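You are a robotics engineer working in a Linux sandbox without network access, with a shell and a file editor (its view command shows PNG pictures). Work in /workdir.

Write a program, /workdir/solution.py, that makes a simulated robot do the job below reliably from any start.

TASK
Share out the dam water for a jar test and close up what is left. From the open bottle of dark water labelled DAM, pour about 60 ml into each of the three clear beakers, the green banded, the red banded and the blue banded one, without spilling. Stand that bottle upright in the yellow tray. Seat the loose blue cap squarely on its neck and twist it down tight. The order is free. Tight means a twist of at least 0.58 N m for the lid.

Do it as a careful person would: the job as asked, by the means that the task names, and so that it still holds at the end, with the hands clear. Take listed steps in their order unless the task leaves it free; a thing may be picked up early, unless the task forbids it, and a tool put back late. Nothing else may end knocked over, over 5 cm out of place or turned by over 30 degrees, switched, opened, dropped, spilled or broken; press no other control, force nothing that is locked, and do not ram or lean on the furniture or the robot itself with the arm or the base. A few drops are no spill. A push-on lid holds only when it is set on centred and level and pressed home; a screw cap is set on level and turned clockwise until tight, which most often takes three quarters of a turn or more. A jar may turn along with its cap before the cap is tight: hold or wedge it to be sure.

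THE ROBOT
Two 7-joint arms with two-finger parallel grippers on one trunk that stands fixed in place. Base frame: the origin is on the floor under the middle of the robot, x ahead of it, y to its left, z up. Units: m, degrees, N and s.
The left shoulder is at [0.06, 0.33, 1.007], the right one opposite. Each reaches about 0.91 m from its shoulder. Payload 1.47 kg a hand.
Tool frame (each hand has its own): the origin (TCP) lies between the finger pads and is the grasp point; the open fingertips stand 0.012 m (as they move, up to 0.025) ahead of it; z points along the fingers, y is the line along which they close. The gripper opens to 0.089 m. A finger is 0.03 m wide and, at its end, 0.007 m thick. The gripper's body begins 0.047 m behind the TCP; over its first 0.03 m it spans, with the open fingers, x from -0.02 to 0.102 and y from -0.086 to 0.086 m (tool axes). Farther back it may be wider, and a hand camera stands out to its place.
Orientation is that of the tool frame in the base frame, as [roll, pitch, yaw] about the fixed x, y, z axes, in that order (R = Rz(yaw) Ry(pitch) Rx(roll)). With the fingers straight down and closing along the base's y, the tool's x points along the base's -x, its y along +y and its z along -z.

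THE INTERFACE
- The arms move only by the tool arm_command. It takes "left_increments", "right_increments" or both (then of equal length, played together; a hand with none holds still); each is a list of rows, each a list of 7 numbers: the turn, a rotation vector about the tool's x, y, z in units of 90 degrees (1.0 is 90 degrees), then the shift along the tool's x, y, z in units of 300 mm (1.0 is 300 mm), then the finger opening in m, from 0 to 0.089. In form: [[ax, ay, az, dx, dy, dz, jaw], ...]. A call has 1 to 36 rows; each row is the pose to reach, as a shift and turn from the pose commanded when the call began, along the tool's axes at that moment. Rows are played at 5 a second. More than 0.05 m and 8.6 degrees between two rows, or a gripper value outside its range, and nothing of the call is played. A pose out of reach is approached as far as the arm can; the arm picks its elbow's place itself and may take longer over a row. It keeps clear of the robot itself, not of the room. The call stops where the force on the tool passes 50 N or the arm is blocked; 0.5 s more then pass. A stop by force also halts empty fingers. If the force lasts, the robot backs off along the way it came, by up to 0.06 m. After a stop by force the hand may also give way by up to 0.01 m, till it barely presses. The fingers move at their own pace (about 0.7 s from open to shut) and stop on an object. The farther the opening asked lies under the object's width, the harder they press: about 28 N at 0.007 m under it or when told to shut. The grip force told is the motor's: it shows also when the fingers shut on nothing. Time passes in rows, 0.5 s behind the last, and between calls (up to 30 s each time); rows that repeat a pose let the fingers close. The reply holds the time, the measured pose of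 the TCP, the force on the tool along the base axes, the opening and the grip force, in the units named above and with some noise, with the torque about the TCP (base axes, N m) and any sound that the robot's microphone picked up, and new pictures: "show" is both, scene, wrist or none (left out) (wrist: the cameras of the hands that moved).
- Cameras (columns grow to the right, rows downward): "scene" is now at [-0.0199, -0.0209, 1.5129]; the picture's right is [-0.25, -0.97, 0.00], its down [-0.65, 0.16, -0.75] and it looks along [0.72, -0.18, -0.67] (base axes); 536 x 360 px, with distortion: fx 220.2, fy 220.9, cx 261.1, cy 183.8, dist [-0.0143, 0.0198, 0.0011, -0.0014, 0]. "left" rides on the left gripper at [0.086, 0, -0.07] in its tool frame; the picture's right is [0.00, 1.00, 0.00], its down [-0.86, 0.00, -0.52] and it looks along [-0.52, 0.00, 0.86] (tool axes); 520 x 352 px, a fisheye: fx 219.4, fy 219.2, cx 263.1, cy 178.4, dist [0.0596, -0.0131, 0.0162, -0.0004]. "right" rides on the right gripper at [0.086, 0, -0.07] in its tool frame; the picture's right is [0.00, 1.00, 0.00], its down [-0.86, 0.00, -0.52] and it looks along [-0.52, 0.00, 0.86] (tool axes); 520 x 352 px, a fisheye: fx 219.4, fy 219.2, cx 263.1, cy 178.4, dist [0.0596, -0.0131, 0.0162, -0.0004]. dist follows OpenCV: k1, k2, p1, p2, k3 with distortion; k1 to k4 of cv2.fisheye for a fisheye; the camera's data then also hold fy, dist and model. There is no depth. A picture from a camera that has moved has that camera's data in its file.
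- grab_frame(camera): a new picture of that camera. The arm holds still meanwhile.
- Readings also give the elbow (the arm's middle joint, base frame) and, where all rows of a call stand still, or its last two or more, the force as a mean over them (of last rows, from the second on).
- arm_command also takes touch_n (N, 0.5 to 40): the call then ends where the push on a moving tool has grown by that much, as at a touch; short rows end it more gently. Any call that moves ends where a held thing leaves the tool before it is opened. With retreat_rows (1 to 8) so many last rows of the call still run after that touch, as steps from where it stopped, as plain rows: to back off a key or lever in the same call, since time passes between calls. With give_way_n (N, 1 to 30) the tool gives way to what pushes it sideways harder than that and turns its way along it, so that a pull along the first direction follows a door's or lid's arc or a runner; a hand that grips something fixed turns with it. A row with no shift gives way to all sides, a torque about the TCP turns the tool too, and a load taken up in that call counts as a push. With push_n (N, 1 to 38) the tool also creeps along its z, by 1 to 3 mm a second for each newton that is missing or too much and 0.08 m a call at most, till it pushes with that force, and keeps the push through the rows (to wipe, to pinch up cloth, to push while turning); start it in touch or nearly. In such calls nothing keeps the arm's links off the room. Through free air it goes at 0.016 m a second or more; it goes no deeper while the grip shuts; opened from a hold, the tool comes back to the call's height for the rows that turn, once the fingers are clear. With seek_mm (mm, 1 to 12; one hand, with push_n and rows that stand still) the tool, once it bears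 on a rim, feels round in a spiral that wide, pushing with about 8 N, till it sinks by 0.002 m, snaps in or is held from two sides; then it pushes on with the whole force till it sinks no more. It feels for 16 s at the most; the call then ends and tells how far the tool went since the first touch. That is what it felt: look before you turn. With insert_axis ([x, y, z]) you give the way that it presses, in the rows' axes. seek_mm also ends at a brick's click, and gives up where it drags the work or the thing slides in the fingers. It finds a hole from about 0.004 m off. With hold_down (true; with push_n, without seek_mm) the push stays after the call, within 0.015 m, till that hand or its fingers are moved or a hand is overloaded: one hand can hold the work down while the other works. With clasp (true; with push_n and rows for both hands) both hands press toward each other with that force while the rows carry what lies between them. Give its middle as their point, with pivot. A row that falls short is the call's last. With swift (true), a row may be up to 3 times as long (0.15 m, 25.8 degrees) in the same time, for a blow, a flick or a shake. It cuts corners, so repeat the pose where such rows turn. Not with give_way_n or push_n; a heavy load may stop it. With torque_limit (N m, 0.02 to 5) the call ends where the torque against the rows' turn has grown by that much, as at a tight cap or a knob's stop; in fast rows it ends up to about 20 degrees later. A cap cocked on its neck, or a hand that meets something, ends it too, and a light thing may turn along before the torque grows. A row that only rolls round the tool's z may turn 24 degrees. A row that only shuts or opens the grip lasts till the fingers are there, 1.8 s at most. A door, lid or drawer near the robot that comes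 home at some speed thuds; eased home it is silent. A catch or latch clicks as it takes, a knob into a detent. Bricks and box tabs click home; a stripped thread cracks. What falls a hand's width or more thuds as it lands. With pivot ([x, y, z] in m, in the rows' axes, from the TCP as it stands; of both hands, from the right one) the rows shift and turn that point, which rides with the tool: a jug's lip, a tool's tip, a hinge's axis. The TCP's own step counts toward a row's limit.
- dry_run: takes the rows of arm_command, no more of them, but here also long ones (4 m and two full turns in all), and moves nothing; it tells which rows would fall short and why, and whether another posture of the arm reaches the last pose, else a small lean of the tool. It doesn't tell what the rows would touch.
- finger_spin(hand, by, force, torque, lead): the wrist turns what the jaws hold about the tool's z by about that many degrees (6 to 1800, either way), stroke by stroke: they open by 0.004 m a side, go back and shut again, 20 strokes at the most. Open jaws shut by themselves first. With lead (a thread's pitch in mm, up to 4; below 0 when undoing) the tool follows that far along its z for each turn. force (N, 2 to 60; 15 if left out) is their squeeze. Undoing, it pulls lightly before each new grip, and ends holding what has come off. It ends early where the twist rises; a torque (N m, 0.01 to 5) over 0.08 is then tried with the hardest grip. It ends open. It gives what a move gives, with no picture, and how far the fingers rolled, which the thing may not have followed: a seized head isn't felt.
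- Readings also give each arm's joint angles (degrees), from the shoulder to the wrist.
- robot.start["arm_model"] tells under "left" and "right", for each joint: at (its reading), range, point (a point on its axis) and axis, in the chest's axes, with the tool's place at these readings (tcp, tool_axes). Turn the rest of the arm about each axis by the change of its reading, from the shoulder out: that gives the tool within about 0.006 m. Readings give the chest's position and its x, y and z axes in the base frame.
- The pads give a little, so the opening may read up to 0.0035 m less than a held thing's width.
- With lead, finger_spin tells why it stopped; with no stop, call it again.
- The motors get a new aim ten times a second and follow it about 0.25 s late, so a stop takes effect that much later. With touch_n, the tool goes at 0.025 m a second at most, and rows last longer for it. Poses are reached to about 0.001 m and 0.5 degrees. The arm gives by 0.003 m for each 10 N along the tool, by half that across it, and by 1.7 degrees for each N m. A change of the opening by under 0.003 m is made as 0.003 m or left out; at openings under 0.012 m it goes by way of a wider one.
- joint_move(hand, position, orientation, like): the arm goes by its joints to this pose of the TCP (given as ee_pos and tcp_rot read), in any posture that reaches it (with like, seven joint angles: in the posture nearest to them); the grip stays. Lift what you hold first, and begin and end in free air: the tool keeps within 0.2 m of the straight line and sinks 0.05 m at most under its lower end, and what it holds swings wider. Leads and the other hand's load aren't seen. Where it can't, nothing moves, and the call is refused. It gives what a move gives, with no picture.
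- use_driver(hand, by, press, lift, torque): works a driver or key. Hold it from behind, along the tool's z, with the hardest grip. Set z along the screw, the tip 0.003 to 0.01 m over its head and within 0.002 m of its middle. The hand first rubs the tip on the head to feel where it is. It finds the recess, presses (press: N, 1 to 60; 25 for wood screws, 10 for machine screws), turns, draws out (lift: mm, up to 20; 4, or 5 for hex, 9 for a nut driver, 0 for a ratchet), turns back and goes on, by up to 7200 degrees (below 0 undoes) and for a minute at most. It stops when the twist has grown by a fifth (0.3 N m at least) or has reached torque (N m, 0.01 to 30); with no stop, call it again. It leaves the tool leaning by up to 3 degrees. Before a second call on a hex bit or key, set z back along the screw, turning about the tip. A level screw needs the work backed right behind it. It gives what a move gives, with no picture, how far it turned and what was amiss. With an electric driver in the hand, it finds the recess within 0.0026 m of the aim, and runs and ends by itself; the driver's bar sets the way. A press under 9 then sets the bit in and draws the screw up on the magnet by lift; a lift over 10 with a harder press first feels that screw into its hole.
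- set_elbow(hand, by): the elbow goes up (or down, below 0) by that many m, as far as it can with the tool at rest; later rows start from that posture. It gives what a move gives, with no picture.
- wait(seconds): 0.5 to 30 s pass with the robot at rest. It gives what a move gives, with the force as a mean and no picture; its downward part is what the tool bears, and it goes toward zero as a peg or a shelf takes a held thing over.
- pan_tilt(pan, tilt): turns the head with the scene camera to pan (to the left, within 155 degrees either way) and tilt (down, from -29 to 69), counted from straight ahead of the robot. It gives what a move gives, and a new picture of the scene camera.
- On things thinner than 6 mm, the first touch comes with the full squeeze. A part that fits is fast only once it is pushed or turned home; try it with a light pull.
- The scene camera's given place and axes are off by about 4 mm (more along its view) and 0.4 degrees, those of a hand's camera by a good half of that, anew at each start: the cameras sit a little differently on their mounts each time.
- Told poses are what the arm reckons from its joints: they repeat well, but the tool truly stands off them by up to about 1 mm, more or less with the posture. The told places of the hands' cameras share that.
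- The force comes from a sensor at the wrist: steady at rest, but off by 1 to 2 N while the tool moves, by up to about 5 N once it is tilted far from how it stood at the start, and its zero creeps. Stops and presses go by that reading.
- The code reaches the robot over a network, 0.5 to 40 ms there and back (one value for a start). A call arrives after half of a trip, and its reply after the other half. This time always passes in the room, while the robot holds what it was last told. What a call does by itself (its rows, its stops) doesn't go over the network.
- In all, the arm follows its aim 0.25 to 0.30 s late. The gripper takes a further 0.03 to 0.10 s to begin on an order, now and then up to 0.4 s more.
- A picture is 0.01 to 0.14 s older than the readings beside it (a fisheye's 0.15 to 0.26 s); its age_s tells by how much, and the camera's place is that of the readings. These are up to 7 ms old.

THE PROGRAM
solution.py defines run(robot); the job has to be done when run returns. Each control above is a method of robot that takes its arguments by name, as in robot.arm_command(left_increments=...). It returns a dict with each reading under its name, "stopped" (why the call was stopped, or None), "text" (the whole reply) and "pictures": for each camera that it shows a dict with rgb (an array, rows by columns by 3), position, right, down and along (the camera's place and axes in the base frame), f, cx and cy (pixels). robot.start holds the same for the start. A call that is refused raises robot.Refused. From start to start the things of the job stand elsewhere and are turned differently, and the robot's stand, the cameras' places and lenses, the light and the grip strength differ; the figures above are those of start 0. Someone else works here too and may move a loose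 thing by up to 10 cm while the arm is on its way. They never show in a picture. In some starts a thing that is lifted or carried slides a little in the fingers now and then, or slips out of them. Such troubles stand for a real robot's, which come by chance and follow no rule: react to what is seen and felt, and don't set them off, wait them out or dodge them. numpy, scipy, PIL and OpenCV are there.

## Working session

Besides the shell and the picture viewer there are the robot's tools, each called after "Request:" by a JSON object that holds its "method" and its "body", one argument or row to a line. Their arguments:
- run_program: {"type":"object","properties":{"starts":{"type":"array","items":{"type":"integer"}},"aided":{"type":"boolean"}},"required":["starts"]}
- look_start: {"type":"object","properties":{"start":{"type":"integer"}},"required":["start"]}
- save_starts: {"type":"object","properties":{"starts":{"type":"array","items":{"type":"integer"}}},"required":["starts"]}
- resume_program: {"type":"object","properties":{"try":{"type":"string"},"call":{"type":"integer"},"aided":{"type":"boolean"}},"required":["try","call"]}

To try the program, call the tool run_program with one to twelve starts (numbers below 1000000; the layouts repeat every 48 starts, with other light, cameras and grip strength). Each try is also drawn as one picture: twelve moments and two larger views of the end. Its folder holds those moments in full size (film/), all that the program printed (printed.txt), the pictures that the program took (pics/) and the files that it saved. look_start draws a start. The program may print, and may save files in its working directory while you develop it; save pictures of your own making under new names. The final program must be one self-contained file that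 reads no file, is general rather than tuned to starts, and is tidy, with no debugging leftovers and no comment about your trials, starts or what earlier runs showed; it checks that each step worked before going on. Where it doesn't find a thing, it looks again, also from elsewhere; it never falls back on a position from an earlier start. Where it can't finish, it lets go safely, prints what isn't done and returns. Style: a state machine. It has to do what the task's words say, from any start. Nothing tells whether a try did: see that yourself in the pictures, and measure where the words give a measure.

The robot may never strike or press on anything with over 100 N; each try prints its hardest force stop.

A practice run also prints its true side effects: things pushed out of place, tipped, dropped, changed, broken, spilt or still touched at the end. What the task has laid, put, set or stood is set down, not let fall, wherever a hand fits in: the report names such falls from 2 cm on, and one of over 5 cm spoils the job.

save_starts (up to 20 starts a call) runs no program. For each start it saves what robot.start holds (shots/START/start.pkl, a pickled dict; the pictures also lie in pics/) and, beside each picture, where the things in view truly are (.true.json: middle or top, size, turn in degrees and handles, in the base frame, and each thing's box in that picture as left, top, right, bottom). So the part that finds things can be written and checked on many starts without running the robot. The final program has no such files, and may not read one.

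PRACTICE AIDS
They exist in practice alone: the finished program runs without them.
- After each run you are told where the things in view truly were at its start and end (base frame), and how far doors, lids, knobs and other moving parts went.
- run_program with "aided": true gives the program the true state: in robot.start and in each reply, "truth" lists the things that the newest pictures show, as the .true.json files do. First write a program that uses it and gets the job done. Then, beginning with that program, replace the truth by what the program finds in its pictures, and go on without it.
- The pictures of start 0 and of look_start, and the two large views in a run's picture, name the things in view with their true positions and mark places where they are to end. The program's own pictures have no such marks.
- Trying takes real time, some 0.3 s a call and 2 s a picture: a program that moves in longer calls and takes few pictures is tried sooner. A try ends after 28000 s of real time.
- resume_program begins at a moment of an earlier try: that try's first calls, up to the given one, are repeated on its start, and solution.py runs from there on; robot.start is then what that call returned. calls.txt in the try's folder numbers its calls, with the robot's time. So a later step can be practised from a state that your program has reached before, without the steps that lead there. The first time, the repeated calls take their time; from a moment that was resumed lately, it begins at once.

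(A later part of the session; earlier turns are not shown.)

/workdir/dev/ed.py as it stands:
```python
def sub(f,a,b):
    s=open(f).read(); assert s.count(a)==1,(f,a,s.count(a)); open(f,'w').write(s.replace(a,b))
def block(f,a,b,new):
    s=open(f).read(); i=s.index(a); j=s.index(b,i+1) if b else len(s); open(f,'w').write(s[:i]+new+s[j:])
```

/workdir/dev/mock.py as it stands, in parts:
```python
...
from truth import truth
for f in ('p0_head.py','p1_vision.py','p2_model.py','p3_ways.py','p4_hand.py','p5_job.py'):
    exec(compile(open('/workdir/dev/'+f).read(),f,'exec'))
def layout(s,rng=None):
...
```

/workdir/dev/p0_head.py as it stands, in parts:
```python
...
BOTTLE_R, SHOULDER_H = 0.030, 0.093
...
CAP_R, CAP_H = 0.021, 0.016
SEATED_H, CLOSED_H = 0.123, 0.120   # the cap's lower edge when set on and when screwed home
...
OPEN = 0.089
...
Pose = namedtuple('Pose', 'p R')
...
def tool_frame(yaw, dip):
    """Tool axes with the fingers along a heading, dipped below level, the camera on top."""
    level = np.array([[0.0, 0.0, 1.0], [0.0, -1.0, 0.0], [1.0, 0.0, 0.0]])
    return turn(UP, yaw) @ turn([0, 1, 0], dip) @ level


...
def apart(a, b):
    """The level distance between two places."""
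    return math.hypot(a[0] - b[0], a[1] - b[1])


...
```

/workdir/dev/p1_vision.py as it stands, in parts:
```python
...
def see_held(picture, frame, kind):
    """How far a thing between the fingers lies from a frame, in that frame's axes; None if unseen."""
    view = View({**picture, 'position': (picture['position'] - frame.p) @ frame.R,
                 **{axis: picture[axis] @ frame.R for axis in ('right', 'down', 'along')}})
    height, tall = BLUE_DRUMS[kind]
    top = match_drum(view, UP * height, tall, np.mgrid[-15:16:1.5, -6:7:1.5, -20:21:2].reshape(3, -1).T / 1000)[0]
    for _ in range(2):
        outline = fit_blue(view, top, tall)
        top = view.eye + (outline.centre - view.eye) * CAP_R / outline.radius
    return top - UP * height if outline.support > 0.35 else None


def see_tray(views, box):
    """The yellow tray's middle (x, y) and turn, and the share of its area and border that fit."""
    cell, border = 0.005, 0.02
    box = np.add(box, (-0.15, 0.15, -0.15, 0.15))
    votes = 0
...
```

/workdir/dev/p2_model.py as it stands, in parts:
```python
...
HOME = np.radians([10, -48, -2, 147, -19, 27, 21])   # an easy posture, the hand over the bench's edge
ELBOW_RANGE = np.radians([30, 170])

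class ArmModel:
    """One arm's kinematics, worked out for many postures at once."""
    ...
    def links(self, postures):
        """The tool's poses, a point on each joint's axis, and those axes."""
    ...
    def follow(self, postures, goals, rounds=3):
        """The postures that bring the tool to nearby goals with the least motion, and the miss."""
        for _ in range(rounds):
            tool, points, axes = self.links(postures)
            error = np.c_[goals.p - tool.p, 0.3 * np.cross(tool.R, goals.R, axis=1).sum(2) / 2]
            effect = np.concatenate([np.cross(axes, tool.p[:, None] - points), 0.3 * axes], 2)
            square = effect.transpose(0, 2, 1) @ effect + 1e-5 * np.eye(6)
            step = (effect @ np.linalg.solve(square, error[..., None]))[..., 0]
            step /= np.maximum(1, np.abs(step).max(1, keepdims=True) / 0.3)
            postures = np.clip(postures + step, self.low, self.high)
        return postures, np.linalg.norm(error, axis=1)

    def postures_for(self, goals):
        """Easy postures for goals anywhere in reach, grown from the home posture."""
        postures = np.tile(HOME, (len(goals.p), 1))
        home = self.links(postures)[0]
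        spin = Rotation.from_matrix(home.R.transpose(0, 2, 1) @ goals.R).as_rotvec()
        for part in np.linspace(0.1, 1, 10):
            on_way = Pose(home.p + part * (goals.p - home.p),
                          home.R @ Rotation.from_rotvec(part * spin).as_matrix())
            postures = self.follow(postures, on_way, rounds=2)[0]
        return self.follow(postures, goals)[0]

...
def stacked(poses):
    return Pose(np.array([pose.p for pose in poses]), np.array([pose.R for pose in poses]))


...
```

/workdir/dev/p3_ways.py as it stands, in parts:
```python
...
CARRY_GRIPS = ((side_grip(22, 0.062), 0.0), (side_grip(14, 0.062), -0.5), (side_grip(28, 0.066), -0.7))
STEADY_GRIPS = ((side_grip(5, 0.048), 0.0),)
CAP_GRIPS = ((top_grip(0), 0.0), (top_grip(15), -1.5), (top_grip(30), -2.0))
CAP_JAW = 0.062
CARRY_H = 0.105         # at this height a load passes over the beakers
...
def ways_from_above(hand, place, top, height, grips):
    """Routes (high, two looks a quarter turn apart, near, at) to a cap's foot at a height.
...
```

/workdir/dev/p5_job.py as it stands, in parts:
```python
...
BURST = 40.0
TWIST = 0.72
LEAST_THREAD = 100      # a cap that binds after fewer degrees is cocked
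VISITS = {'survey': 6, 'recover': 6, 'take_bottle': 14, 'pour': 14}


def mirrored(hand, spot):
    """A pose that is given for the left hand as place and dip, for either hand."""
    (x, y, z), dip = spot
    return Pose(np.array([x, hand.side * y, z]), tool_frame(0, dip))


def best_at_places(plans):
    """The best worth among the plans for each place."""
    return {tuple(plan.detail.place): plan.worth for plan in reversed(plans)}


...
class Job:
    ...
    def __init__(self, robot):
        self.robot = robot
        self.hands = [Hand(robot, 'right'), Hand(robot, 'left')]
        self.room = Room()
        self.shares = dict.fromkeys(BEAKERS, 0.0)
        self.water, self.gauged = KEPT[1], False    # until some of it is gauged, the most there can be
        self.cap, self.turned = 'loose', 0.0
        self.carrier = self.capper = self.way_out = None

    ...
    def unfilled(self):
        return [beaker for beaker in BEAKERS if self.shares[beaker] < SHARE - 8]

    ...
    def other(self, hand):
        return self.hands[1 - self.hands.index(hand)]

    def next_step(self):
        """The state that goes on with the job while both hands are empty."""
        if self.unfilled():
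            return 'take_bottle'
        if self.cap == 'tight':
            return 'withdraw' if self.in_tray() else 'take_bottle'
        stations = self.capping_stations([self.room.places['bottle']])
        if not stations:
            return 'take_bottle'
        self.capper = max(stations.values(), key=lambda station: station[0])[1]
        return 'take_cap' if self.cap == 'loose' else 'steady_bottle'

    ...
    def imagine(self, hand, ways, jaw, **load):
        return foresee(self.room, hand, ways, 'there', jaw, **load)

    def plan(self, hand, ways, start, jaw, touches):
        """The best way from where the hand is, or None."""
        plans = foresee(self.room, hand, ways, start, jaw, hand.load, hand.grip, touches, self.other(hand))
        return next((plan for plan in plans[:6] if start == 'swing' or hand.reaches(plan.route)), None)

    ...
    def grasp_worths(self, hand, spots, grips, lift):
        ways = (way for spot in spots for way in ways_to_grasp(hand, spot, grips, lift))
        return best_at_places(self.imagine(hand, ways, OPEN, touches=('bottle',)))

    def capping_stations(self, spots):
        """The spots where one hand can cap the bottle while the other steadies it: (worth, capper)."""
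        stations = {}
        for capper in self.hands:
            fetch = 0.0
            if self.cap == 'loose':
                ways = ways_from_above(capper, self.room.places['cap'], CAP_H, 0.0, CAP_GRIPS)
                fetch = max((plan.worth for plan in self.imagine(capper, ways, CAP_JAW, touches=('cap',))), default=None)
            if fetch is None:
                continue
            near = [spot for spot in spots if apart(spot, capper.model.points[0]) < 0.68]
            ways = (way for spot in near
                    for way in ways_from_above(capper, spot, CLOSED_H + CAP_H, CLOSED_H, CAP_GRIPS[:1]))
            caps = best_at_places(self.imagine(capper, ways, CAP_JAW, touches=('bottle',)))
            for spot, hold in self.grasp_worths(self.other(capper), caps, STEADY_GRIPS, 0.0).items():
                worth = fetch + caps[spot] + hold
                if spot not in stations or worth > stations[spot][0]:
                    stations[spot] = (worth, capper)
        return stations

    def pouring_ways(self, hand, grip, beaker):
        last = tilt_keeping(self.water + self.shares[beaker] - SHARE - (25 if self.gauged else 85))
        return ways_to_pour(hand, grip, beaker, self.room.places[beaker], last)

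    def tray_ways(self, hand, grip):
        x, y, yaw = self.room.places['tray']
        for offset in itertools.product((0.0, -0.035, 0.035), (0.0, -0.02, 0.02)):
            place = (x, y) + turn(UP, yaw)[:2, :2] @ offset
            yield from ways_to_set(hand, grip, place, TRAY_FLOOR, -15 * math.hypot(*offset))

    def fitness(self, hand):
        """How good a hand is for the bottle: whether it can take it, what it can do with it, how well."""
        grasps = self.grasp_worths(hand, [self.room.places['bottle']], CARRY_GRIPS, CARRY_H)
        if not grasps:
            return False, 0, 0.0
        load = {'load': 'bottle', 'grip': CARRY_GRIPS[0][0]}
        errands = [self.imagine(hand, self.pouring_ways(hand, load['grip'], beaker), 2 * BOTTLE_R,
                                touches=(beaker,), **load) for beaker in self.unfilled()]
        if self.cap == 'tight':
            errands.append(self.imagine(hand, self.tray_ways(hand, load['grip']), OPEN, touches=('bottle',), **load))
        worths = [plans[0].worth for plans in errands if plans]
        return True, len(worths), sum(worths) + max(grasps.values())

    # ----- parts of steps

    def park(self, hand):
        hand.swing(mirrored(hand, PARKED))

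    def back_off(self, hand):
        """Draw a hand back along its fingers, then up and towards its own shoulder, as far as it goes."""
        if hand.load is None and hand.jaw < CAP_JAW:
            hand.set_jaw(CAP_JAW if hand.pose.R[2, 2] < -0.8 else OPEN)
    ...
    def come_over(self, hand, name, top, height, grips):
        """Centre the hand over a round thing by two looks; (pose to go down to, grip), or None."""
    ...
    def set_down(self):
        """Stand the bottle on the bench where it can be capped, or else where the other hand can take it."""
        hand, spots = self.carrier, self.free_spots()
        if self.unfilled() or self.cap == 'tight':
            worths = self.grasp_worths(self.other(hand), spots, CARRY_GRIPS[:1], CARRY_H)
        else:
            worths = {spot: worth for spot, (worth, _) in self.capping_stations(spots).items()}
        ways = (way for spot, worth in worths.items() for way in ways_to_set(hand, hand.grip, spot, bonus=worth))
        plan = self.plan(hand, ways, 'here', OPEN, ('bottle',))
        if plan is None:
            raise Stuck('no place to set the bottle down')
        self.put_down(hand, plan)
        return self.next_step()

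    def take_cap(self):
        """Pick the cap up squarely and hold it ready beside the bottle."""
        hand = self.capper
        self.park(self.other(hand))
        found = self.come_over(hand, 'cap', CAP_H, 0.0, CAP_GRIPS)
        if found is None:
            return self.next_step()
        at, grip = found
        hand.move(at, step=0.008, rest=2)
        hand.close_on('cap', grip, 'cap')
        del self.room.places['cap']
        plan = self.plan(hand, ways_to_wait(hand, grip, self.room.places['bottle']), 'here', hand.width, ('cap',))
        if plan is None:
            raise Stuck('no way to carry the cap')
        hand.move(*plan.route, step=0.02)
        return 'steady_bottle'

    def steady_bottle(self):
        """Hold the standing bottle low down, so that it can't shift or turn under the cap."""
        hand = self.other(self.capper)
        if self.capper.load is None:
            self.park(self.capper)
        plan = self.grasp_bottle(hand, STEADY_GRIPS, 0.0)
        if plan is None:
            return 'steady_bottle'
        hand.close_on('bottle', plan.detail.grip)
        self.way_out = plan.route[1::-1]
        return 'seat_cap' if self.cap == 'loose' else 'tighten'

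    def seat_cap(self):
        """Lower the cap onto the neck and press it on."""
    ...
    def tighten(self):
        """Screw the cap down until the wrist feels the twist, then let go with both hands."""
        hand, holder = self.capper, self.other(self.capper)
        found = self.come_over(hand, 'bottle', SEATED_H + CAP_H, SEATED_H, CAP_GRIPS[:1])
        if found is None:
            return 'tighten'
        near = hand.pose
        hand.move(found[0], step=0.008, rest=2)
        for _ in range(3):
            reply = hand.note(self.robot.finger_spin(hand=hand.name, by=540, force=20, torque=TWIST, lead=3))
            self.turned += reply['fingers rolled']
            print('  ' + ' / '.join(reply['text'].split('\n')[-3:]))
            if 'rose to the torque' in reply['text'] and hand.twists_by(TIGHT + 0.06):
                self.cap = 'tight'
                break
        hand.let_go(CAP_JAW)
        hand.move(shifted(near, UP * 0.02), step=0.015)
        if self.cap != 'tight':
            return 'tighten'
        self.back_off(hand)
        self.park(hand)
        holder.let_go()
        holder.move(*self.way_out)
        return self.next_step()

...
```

```bash
cd /workdir/dev && python3 - <<'PY'
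from ed import *
block('p2_model.py',"            square = effect.transpose","        return postures, np.linalg.norm(error","""            for _ in range(2):
                square = effect.transpose(0, 2, 1) @ effect + 1e-5 * np.eye(6)
                step = (effect @ np.linalg.solve(square, error[..., None]))[..., 0]
                at_stop = np.where(step > 0, postures >= self.high, postures <= self.low)
                if not at_stop.any():
                    break
                effect[at_stop] = 0
            step /= np.maximum(1, np.abs(step).max(1, keepdims=True) / 0.3)
            postures = np.clip(postures + step, self.low, self.high)
""")
f='p5_job.py'
block(f,"    def capping_stations(","    def pouring_ways(",'''    def capping_stations(self, spots):
        """The spots where one hand can cap the bottle while the other steadies it.

        If there is none, then those where a leaning hand can at least seat the cap.
        """
        stations = self.stations_for(spots, CAP_GRIPS)
        return stations or (self.stations_for(spots, CAP_GRIPS[-1:]) if self.cap == 'loose' else {})

    def stations_for(self, spots, grips):
        stations = {}
        for capper in self.hands:
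            fetch = 0.0
            if self.cap == 'loose':
                ways = ways_from_above(capper, self.room.places['cap'], CAP_H, 0.0, grips)
                fetch = max((plan.worth for plan in self.imagine(capper, ways, CAP_JAW, touches=('cap',))), default=None)
            if fetch is None:
                continue
            near = [spot for spot in spots if apart(spot, capper.model.points[0]) < 0.85]
            ways = (way for spot in near for way in ways_from_above(capper, spot, CLOSED_H + CAP_H, CLOSED_H, grips[:1]))
            caps = best_at_places(self.imagine(capper, ways, CAP_JAW, touches=('bottle',)))
            for spot, hold in self.grasp_worths(self.other(capper), caps, STEADY_GRIPS, 0.0).items():
                station = Station(fetch + caps[spot] + hold, capper, grips)
                if spot not in stations or station.worth > stations[spot].worth:
                    stations[spot] = station
        return stations

''')
sub(f,"""        self.capper = max(stations.values(), key=lambda station: station[0])[1]
""","""        _, self.capper, self.cap_grips = stations.popitem()[1]
""")
sub(f,"self.carrier = self.capper = self.way_out = None","self.carrier = self.capper = self.cap_grips = self.way_out = None")
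sub(f,"{spot: worth for spot, (worth, _) in self.capping_stations(spots).items()}","{spot: station.worth for spot, station in self.capping_stations(spots).items()}")
sub(f,"found = self.come_over(hand, 'cap', CAP_H, 0.0, CAP_GRIPS)","found = self.come_over(hand, 'cap', CAP_H, 0.0, self.cap_grips)")
sub(f,"def mirrored(hand","Station = namedtuple('Station', 'worth capper grips')\n\n\ndef mirrored(hand")
sub(f,"""        return 'seat_cap' if self.cap == 'loose' else 'tighten'

    def tighten(self)""","""        if self.cap == 'loose':
            return 'seat_cap'
        return 'tighten' if self.cap_grips is CAP_GRIPS else 'leave_bottle'

    def tighten(self)""")
sub(f,"""        if self.cap != 'tight':
            return 'tighten'
        self.back_off(hand)
        self.park(hand)
""","""        return 'leave_bottle' if self.cap == 'tight' else 'tighten'

    def leave_bottle(self):
        \"\"\"Take first the upper hand away from the standing bottle, then the one that steadies it.\"\"\"
        holder = self.other(self.capper)
        self.back_off(self.capper)
        self.park(self.capper)
""")
sub(f,"hand, holder = self.capper, self.other(self.capper)","hand = self.capper")
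sub(f,"until the wrist feels the twist, then let go with both hands.","until the wrist feels the twist.")
PY
cat > mall.sh <<'SH'
#!/bin/bash
cd /workdir/dev; python3 mock.py $1 $(seq 0 2 47) > /tmp/ma.txt 2>&1 & python3 mock.py $1 $(seq 1 2 47) > /tmp/mb.txt 2>&1; wait
cat /tmp/ma.txt /tmp/mb.txt | sort -n > /tmp/mock_all.txt; grep -c "Done" /tmp/mock_all.txt; awk '!/Done. takes [23] rec 0/ || /\[\(-([5-9]|[1-9][0-9])\./' /tmp/mock_all.txt | cut -c1-150; echo takes3: $(grep "takes 3" /tmp/mock_all.txt | cut -d' ' -f1)
SH
chmod +x mall.sh; ./mall.sh
```

```text
46
2 Done. takes 2 rec 0 cap left sim 250 cpu 7 worst [(-5.8, 'blue', 'left'), (-2.9, 'bottle', 'left')]
5 Not done: the cap is not tight; the bott takes 1 rec 6 cap left sim 466 cpu 13 worst [(-3.0, 'bottle', 'left'), (-2.6, 'red', 'left')]
6 Done. takes 4 rec 0 cap right sim 293 cpu 10 worst [(-3.5, 'bottle', 'right'), (-3.2, 'bottle', 'left')]
13 Done. takes 2 rec 0 cap right sim 273 cpu 7 worst [(-7.5, 'bottle', 'left'), (-2.8, 'cap', 'left')]
22 Not done: the red beaker has 0 ml; the c takes 1 rec 6 cap None sim 85 cpu 5 worst [(-2.6, 'bottle', 'left'), (-1.8, 'green', 'left')]
24 Done. takes 2 rec 0 cap left sim 252 cpu 8 worst [(-8.1, 'bottle', 'right'), (-2.5, 'green', 'right')]
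25 Done. takes 2 rec 0 cap left sim 248 cpu 6 worst [(-5.7, 'bottle', 'left'), (-3.3, 'cap', 'left')]
32 Done. takes 2 rec 0 cap left sim 248 cpu 5 worst [(-5.2, 'bottle', 'left'), (-3.0, 'cap', 'left')]
36 Done. takes 2 rec 0 cap left sim 253 cpu 6 worst [(-5.9, 'bottle', 'right'), (-3.3, 'cap', 'left')]
39 Done. takes 2 rec 0 cap right sim 245 cpu 7 worst [(-9.1, 'bottle', 'right'), (-4.6, 'cap', 'right')]
41 Done. takes 2 rec 0 cap left sim 258 cpu 6 worst [(-8.3, 'bottle', 'right'), (-6.2, 'bottle', 'right')]
43 Done. takes 2 rec 0 cap right sim 245 cpu 6 worst [(-10.9, 'bottle', 'right'), (-7.8, 'cap', 'right')]
takes3: 11 27 33 47
```

```bash
cd /workdir/dev && for s in 5 22; do echo == $s; python3 dbg.py $s 2>&1 | cut -c1-200 | head -8; done; for s in 2 6 24 43 41; do echo == $s; python3 mock.py -v $s | grep -v steepest | grep -v twist | grep -v "cap at" | sed 's/array//; s/   plan//' | cut -c1-100 | tr '\n' ';' | cut -c100-1500; echo; done
```

```text
== 5
ways 28 left here ('bottle',) [0.575 0.225 1.091] [ 151.  -14. -132.   84.  -10.   86.   79.]
(False, (0.0285, 'arm', '[7, 25]', 17), 31, (18, [175.0, -49.0, -104.0, 50.0, -48.0, 103.0, -40.0]))
(False, (0.0246, 'arm', '[8, 25]', 7), 23, (8, [175.0, -58.0, -80.0, 55.0, -67.0, 112.0, 150.0]))
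(False, (0.0237, 'arm', '[1, 25]', 7), 23, (8, [175.0, -45.0, -107.0, 55.0, -42.0, 101.0, 171.0]))
(False, (0.0232, 'arm', '[5, 25]', 12), 24, (8, [175.0, -28.0, -130.0, 70.0, -19.0, 88.0, 175.0]))
(False, (0.0189, 'arm', '[7, 25]', 14), 28, (15, [175.0, -60.0, -80.0, 51.0, -69.0, 113.0, -4.0]))
(False, (0.0285, 'arm', '[7, 25]', 17), 31, (18, [175.0, -49.0, -104.0, 50.0, -48.0, 103.0, -40.0]))
(False, (0.0246, 'arm', '[8, 25]', 7), 23, (8, [175.0, -58.0, -80.0, 55.0, -67.0, 112.0, 150.0]))
== 22
ways 180 left here ('bottle',) [ 0.523 -0.008  1.045] [123. -69. -86. 129. -36.  15. -37.]
(True, (-0.0061, 'blue', '-7', 12), 20, None)
(True, (-0.0084, 'blue', '0', 12), 21, None)
(True, (-0.0103, 'green', '-17', 12), 20, None)
(True, (-0.0108, 'blue', '-6', 11), 20, None)
(True, (-0.0113, 'blue', '-13', 11), 19, None)
(False, (0.012, 'blue', '-26', 0), 26, (7, [175.0, -42.0, -119.0, 105.0, 5.0, -11.0, -43.0]))
(False, (0.012, 'blue', '-26', 0), 26, (8, [175.0, -43.0, -114.0, 106.0, 19.0, -14.0, -58.0]))
== 2
];survey;take_bottle; left ('bottle',) -1.74 (([0.76 , 0.255]), 22);pour; left ('green',) -1.14 ('green', -59, 75, 0.0); left ('red',) -1.59 ('red', -76, 75, 0.0); left ('blue',) -5.8 ('blue', -68, 90, 0.02);pour; left ('green',) -2.0 ('green', -44, -60, 0.0); left ('red',) -1.93 ('red', -76, 75, 0.0);pour; left ('red',) -2.51 ('red', -61, 60, 0.0);pour;set_down; left ('bottle',) -2.89 (([0.595, 0.265]), 22);take_cap; left ('cap',) -1.04 (([0.63 , 0.144]), 90); left ('cap',) -0.23 ;steady_bottle; right ('bottle',) -1.71 (([0.595, 0.265]), 5);seat_cap; left ('bottle',) -1.36 (([0.595, 0.265]), 90);tighten; left ('bottle',) -1.13 (([0.595, 0.265]), 90);leave_bottle;take_bottle; left ('bottle',) -1.72 (([0.595, 0.265]), 22);stand_in_tray; left ('bottle',) -0.52 (([0.727, 0.557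]), 22);withdraw;Done.;;2 Done. takes 2 rec 0 cap left sim 250 cpu 7 worst [(-5.8, 'blue', 'left'), (-2.9, 'bottle', 'left');

== 6
';survey;take_bottle; left ('bottle',) -3.2 (([0.827, 0.062]), 22);pour; left ('green',) None ; left ('red',) None ; left ('blue',) -0.49 ('blue', -56, 60, 0.0);pour; left ('green',) None ; left ('red',) None ;set_down; left ('bottle',) -1.6 (([ 0.645, -0.155]), 22);take_bottle; right ('bottle',) -1.72 (([ 0.645, -0.155]), 22);pour; right ('green',) -1.59 ('green', -18, -60, 0.0); right ('red',) -0.44 ('red', -42, 60, 0.0);pour; right ('red',) -1.48 ('red', -12, 60, 0.0);pour;set_down; right ('bottle',) -3.49 (([ 0.645, -0.33 ]), 22);take_cap; right ('cap',) -2.04 (([0.629, 0.07 ]), 90); right ('cap',) -1.03 ;steady_bottle; left ('bottle',) -1.77 (([ 0.645, -0.33 ]), 5);seat_cap; right ('bottle',) -1.36 (([ 0.645, -0.33 ]), 90);tighten; right ('bottle',) -1.37 (([ 0.645, -0.33 ]), 90);leave_bottle;take_bottle; right ('bottle',) -1.73 (([ 0.645, -0.33 ]), 22);stand_in_tray; right ('bottle',) None ;set_down; right ('bottle',) -0.25 (([ 0.645, -0.155]), 22);take_bottle; left ('bottle',) -1.71 (([ 0.645, -0.155]), 22);stand_in_tray; left ('bottle',) -1.48 (([0.709, 0.27 ]), 22);withdraw;Done.;;6 Done. takes 4 rec 0 cap right sim 293 cpu 9 worst [(-3.5, 'bottle', 'right'), (-3.2, 'bottle', 'le;

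== 24
,;survey;take_bottle; right ('bottle',) -8.08 (([0.776, 0.169]), 14);pour; right ('green',) -0.28 ('green', -16, -60, 0.0); right ('red',) -2.09 ('red', 18, 60, 0.0); right ('blue',) -1.33 ('blue', -26, -60, 0.0);pour; right ('green',) -2.54 ('green', -16, -60, 0.0); right ('blue',) -1.34 ('blue', 34, 60, 0.0);pour; right ('blue',) -1.42 ('blue', -26, -60, 0.0);pour;set_down; right ('bottle',) -2.08 (([0.595, 0.055]), 14);take_cap; left ('cap',) -1.11 (([0.63 , 0.178]), 90); left ('cap',) 0.08 ;steady_bottle; right ('bottle',) -1.64 (([0.595, 0.055]), 5);seat_cap; left ('bottle',) -1.39 (([0.595, 0.055]), 90);tighten; left ('bottle',) -1.23 (([0.595, 0.055]), 90);leave_bottle;take_bottle; left ('bottle',) -1.72 (([0.595, 0.055]), 22);stand_in_tray; left ('bottle',) -0.51 (([0.709, 0.342]), 22);withdraw;Done.;;24 Done. takes 2 rec 0 cap left sim 252 cpu 8 worst [(-8.1, 'bottle', 'right'), (-2.5, 'green', 'rig;

== 43
,;survey;take_bottle; right ('bottle',) -3.09 (([ 0.745, -0.185]), 28);pour; right ('green',) -0.49 ('green', 78, 60, 0.0); right ('red',) -0.56 ('red', 36, 60, 0.0); right ('blue',) -0.5 ('blue', 60, 60, 0.0);pour; right ('green',) -2.41 ('green', 78, 60, 0.02); right ('blue',) -1.53 ('blue', 60, 60, 0.0);pour; right ('blue',) -0.71 ('blue', 60, 60, 0.0);pour;set_down; right ('bottle',) -10.92 (([ 0.595, -0.015]), 28);take_cap; right ('cap',) -7.82 (([ 0.63 , -0.245]), 90); right ('cap',) -0.41 ;steady_bottle; left ('bottle',) -1.66 (([ 0.595, -0.015]), 5);seat_cap; right ('bottle',) -1.4 (([ 0.595, -0.015]), 90);tighten; right ('bottle',) -1.54 (([ 0.595, -0.015]), 90);leave_bottle;take_bottle; left ('bottle',) -1.71 (([ 0.595, -0.015]), 22);stand_in_tray; left ('bottle',) -0.55 (([0.681, 0.31 ]), 22);withdraw;Done.;;43 Done. takes 2 rec 0 cap right sim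 245 cpu 5 worst [(-10.9, 'bottle', 'right'), (-7.8, 'cap', 'rig;

== 41
,;survey;take_bottle; right ('bottle',) -6.22 (([ 0.769, -0.175]), 22);pour; right ('green',) -0.9 ('green', 14, 60, 0.0); right ('red',) -0.96 ('red', -81, -60, 0.0); right ('blue',) -0.39 ('blue', -49, -60, 0.0);pour; right ('green',) -1.62 ('green', -1, 60, 0.0); right ('blue',) -2.25 ('blue', -49, -60, 0.0);pour; right ('green',) -1.6 ('green', -46, 60, 0.0);pour;set_down; right ('bottle',) -8.32 (([0.595, 0.37 ]), 22);take_cap; left ('cap',) -2.27 (([ 0.63 , -0.101]), 75); left ('cap',) -0.19 ;steady_bottle; right ('bottle',) -4.12 (([0.595, 0.37 ]), 5);seat_cap; left ('bottle',) -1.62 (([0.595, 0.37 ]), 75);tighten; left ('bottle',) -1.11 (([0.595, 0.37 ]), 90);leave_bottle;take_bottle; left ('bottle',) -1.72 (([0.595, 0.37 ]), 22);stand_in_tray; left ('bottle',) -0.51 (([0.634, 0.128]), 22);withdraw;Done.;;41 Done. takes 2 rec 0 cap left sim 258 cpu 6 worst [(-8.3, 'bottle', 'right'), (-6.2, 'bottle', 'ri;
```

```bash
cd /workdir/dev && python3 - <<'PY'
from mock import *
S,T,e=layout(0)
for h in ('left','right'):
    m=ArmModel(S['arm_model'][h],Pose(np.array(S['chest position']),np.eye(3)))
    print(h,np.degrees(m.low).round(),np.degrees(m.high).round(),'J1 axis',m.axes[0].round(2))
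    side=1 if h=='left' else -1
    for dip,z in ((22,1.05),(5,.93),(90,1.05)):
        for x in (.6,.78):
            o=[]
            for y in (.55,.33,.1,-.1,-.3):
                p=np.array([x,side*y,z]); yaw=math.degrees(math.atan2(p[1]-m.points[0][1],x-.06))
                g=stacked([Pose(p,tool_frame(yaw,dip))]); q=m.postures_for(g); q,miss=m.follow(q,g); P=m.links(q)[1][0]
                o.append('%4.0f%4.0f%5.0f%4.0f%5.0f%4.0f e%.2f'%(*np.degrees(q[0,:6]),P[3,2]) if miss[0]<.002 else ' '*32)
            if h=='left': print(dip,x,'|'.join(o))
PY
```

```text
left [-175. -116. -175.   30. -175.  -95. -175.] [175. 118. 175. 170. 175. 178. 175.] J1 axis [ 0.  0. -1.]
22 0.6  -55   1   34 142    1 -31 e1.30| -36  -8   32 150   -9 -32 e1.30| -31   3   57 141    5 -31 e1.30|-112 -23  139 116  -31 -27 e1.26|                                
22 0.78  -22  29    9 102   13 -19 e1.24|-157 -27  146 108  -34 -25 e1.25|-149 -32  155  98  -36 -21 e1.23|  -4  62   61  64 -106  21 e1.12|                                
5 0.6  -56  45   38 137   -2 -79 e1.18| -42  46   45 146   -3 -84 e1.18| -20  52   50 136   -3 -78 e1.16|-107 -58  134 114    2 -65 e1.13|-109 -76  130  71    1 -43 e1.04
5 0.78  -40  60   35  98   -1 -56 e1.12| -33  62   47 107   -1 -61 e1.11|-134 -64  136  97    1 -55 e1.10|-130 -76  134  68    0 -41 e1.04|                                
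90 0.6    3  25  -34  75   14  85 e1.25|  16  13  -18  88    4  80 e1.28|  24  23   -2  73    1  84 e1.26|                                |                                
90 0.78                                 |                                |                                |                                |                                
right [-175. -116. -175.   30. -175.  -95. -175.] [175. 118. 175. 170. 175. 178. 175.] J1 axis [0. 0. 1.]
```

```bash
cd /workdir/dev && python3 - <<'PY'
from ed import *
f='p2_model.py'
sub(f,"""            postures = self.follow(postures, on_way, rounds=2)[0]
""","""            postures = self.follow(postures * UNTWIST, on_way, rounds=2)[0]
""")
sub(f,"ELBOW_RANGE =","UNTWIST = np.array([1, 1, 0.5, 1, 1, 1, 1])            # eases the upper arm's twist, so the elbow stays up\nELBOW_RANGE =")
f='p5_job.py'
block(f,"    def fitness(self, hand):","    # ----- parts of steps",'''    def fitness(self, hand):
        """How well a hand can take the bottle and do with it what is left to do."""
        grasps = self.grasp_worths(hand, [self.room.places['bottle']], CARRY_GRIPS, CARRY_H)
        load = {'load': 'bottle', 'grip': CARRY_GRIPS[0][0]}
        errands = [self.imagine(hand, self.pouring_ways(hand, load['grip'], beaker), 2 * BOTTLE_R,
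                                touches=(beaker,), **load) for beaker in self.unfilled()]
        if self.cap == 'tight':
            errands.append(self.imagine(hand, self.tray_ways(hand, load['grip']), OPEN, touches=('bottle',), **load))
        worths = [max(plans[0].worth, HANDING_OVER + 1) if plans else HANDING_OVER for plans in errands]
        return max(grasps.values(), default=-math.inf) + sum(worths)

''')
sub(f,"TWIST = 0.72\n","TWIST = 0.72\nHANDING_OVER = -4.5     # the worth of an errand that has to be left to the other hand\n")
PY
./mall.sh
```

```text
45
7 Not done: the cap is not tight; the bott takes 1 rec 6 cap right sim 315 cpu 8 worst [(-3.6, 'bottle', 'right'), (-2.3, 'cap', 'right')]
13 Not done: the cap is not tight; the bott takes 1 rec 6 cap left sim 464 cpu 12 worst [(-7.8, 'bottle', 'left'), (-3.5, 'cap', 'left')]
22 Not done: the red beaker has 0 ml; the c takes 1 rec 6 cap None sim 85 cpu 5 worst [(-2.6, 'bottle', 'left'), (-1.9, 'green', 'left')]
25 Done. takes 2 rec 0 cap left sim 249 cpu 6 worst [(-5.8, 'bottle', 'left'), (-3.4, 'cap', 'left')]
32 Done. takes 2 rec 0 cap left sim 247 cpu 6 worst [(-5.2, 'bottle', 'left'), (-3.0, 'cap', 'left')]
36 Done. takes 2 rec 0 cap left sim 253 cpu 6 worst [(-5.5, 'bottle', 'right'), (-3.3, 'cap', 'left')]
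39 Done. takes 2 rec 0 cap right sim 244 cpu 6 worst [(-9.1, 'bottle', 'right'), (-4.6, 'cap', 'right')]
41 Done. takes 2 rec 0 cap left sim 257 cpu 6 worst [(-8.0, 'bottle', 'right'), (-6.2, 'bottle', 'right')]
43 Done. takes 2 rec 0 cap right sim 246 cpu 6 worst [(-11.1, 'bottle', 'right'), (-7.8, 'cap', 'right')]
takes3: 6 11 24 27 33 47
```

```bash
cd /workdir/dev; ls -la; wc -l p*.py; cat mkdev.sh mall.sh
```

```text
total 224
drwxr-xr-x 2 agent agent  4096 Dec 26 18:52 .
drwxr-xr-x 7 agent agent  4096 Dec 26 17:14 ..
-rw-r--r-- 1 agent agent  2909 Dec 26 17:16 base.py
-rw-r--r-- 1 agent agent   840 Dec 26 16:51 cam.py
-rw-r--r-- 1 agent agent  2036 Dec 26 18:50 dbg.py
-rw-r--r-- 1 agent agent   997 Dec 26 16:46 e1.py
-rw-r--r-- 1 agent agent  1297 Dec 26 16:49 e2.py
-rw-r--r-- 1 agent agent  2358 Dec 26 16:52 e3.py
-rw-r--r-- 1 agent agent  1978 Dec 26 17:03 e4.py
-rw-r--r-- 1 agent agent   291 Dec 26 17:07 e5.py
-rw-r--r-- 1 agent agent  1092 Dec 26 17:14 e6.py
-rw-r--r-- 1 agent agent   239 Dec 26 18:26 ed.py
-rw-r--r-- 1 agent agent  2458 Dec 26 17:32 edges.json
-rw-r--r-- 1 agent agent   915 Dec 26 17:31 edges.py
-rw-r--r-- 1 agent agent  1467 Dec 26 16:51 iktest.py
-rw-r--r-- 1 agent agent  1203 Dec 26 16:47 kin.py
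-rw-r--r-- 1 agent agent  1268 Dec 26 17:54 lib.py
-rwxr-xr-x 1 agent agent   395 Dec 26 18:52 mall.sh
-rwxr-xr-x 1 agent agent    61 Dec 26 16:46 mk.sh
-rwxr-xr-x 1 agent agent   211 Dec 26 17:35 mkdev.sh
-rwxr-xr-x 1 agent agent   404 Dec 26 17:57 mkdump.sh
-rw-r--r-- 1 agent agent  6065 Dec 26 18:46 mock.py
-rw-r--r-- 1 agent agent  3552 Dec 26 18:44 p0_head.py
-rw-r--r-- 1 agent agent 16194 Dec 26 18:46 p1_vision.py
-rw-r--r-- 1 agent agent 11015 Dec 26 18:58 p2_model.py
-rw-r--r-- 1 agent agent  6039 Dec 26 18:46 p3_ways.py
-rw-r--r-- 1 agent agent  6473 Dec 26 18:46 p4_hand.py
-rw-r--r-- 1 agent agent 24127 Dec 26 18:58 p5_job.py
-rw-r--r-- 1 agent agent  1006 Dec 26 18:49 plot.py
-rw-r--r-- 1 agent agent   925 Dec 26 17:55 side.py
-rw-r--r-- 1 agent agent   896 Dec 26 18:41 side2.py
-rw-r--r-- 1 agent agent  1287 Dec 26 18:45 t_blue.py
-rw-r--r-- 1 agent agent   718 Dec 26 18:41 t_g.py
-rw-r--r-- 1 agent agent  1151 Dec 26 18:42 t_g2.py
-rw-r--r-- 1 agent agent  1036 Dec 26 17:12 t_survey.py
-rw-r--r-- 1 agent agent   537 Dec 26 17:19 t_w.py
-rw-r--r-- 1 agent agent  1519 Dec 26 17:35 tail_cal.py
-rw-r--r-- 1 agent agent  1067 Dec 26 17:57 tail_dump.py
-rw-r--r-- 1 agent agent  1521 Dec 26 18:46 tail_log.py
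-rw-r--r-- 1 agent agent  1495 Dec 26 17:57 tail_model.py
-rw-r--r-- 1 agent agent  1880 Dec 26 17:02 tools.py
-rw-r--r-- 1 agent agent   689 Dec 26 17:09 truth.py
  100 p0_head.py
  324 p1_vision.py
  212 p2_model.py
  118 p3_ways.py
  148 p4_hand.py
  529 p5_job.py
   13 plot.py
 1444 total
#!/bin/bash
cd /workdir/dev; cat p0_head.py p1_vision.py p2_model.py p3_ways.py p4_hand.py p5_job.py "$@" > /workdir/solution.py; python3 -m pyflakes /workdir/solution.py 2>/dev/null; wc -l /workdir/solution.py
#!/bin/bash
cd /workdir/dev; python3 mock.py $1 $(seq 0 2 47) > /tmp/ma.txt 2>&1 & python3 mock.py $1 $(seq 1 2 47) > /tmp/mb.txt 2>&1; wait
cat /tmp/ma.txt /tmp/mb.txt | sort -n > /tmp/mock_all.txt; grep -c "Done" /tmp/mock_all.txt; awk '!/Done. takes [23] rec 0/ || /\[\(-([5-9]|[1-9][0-9])\./' /tmp/mock_all.txt | cut -c1-150; echo takes3: $(grep "takes 3" /tmp/mock_all.txt | cut -d' ' -f1)
```

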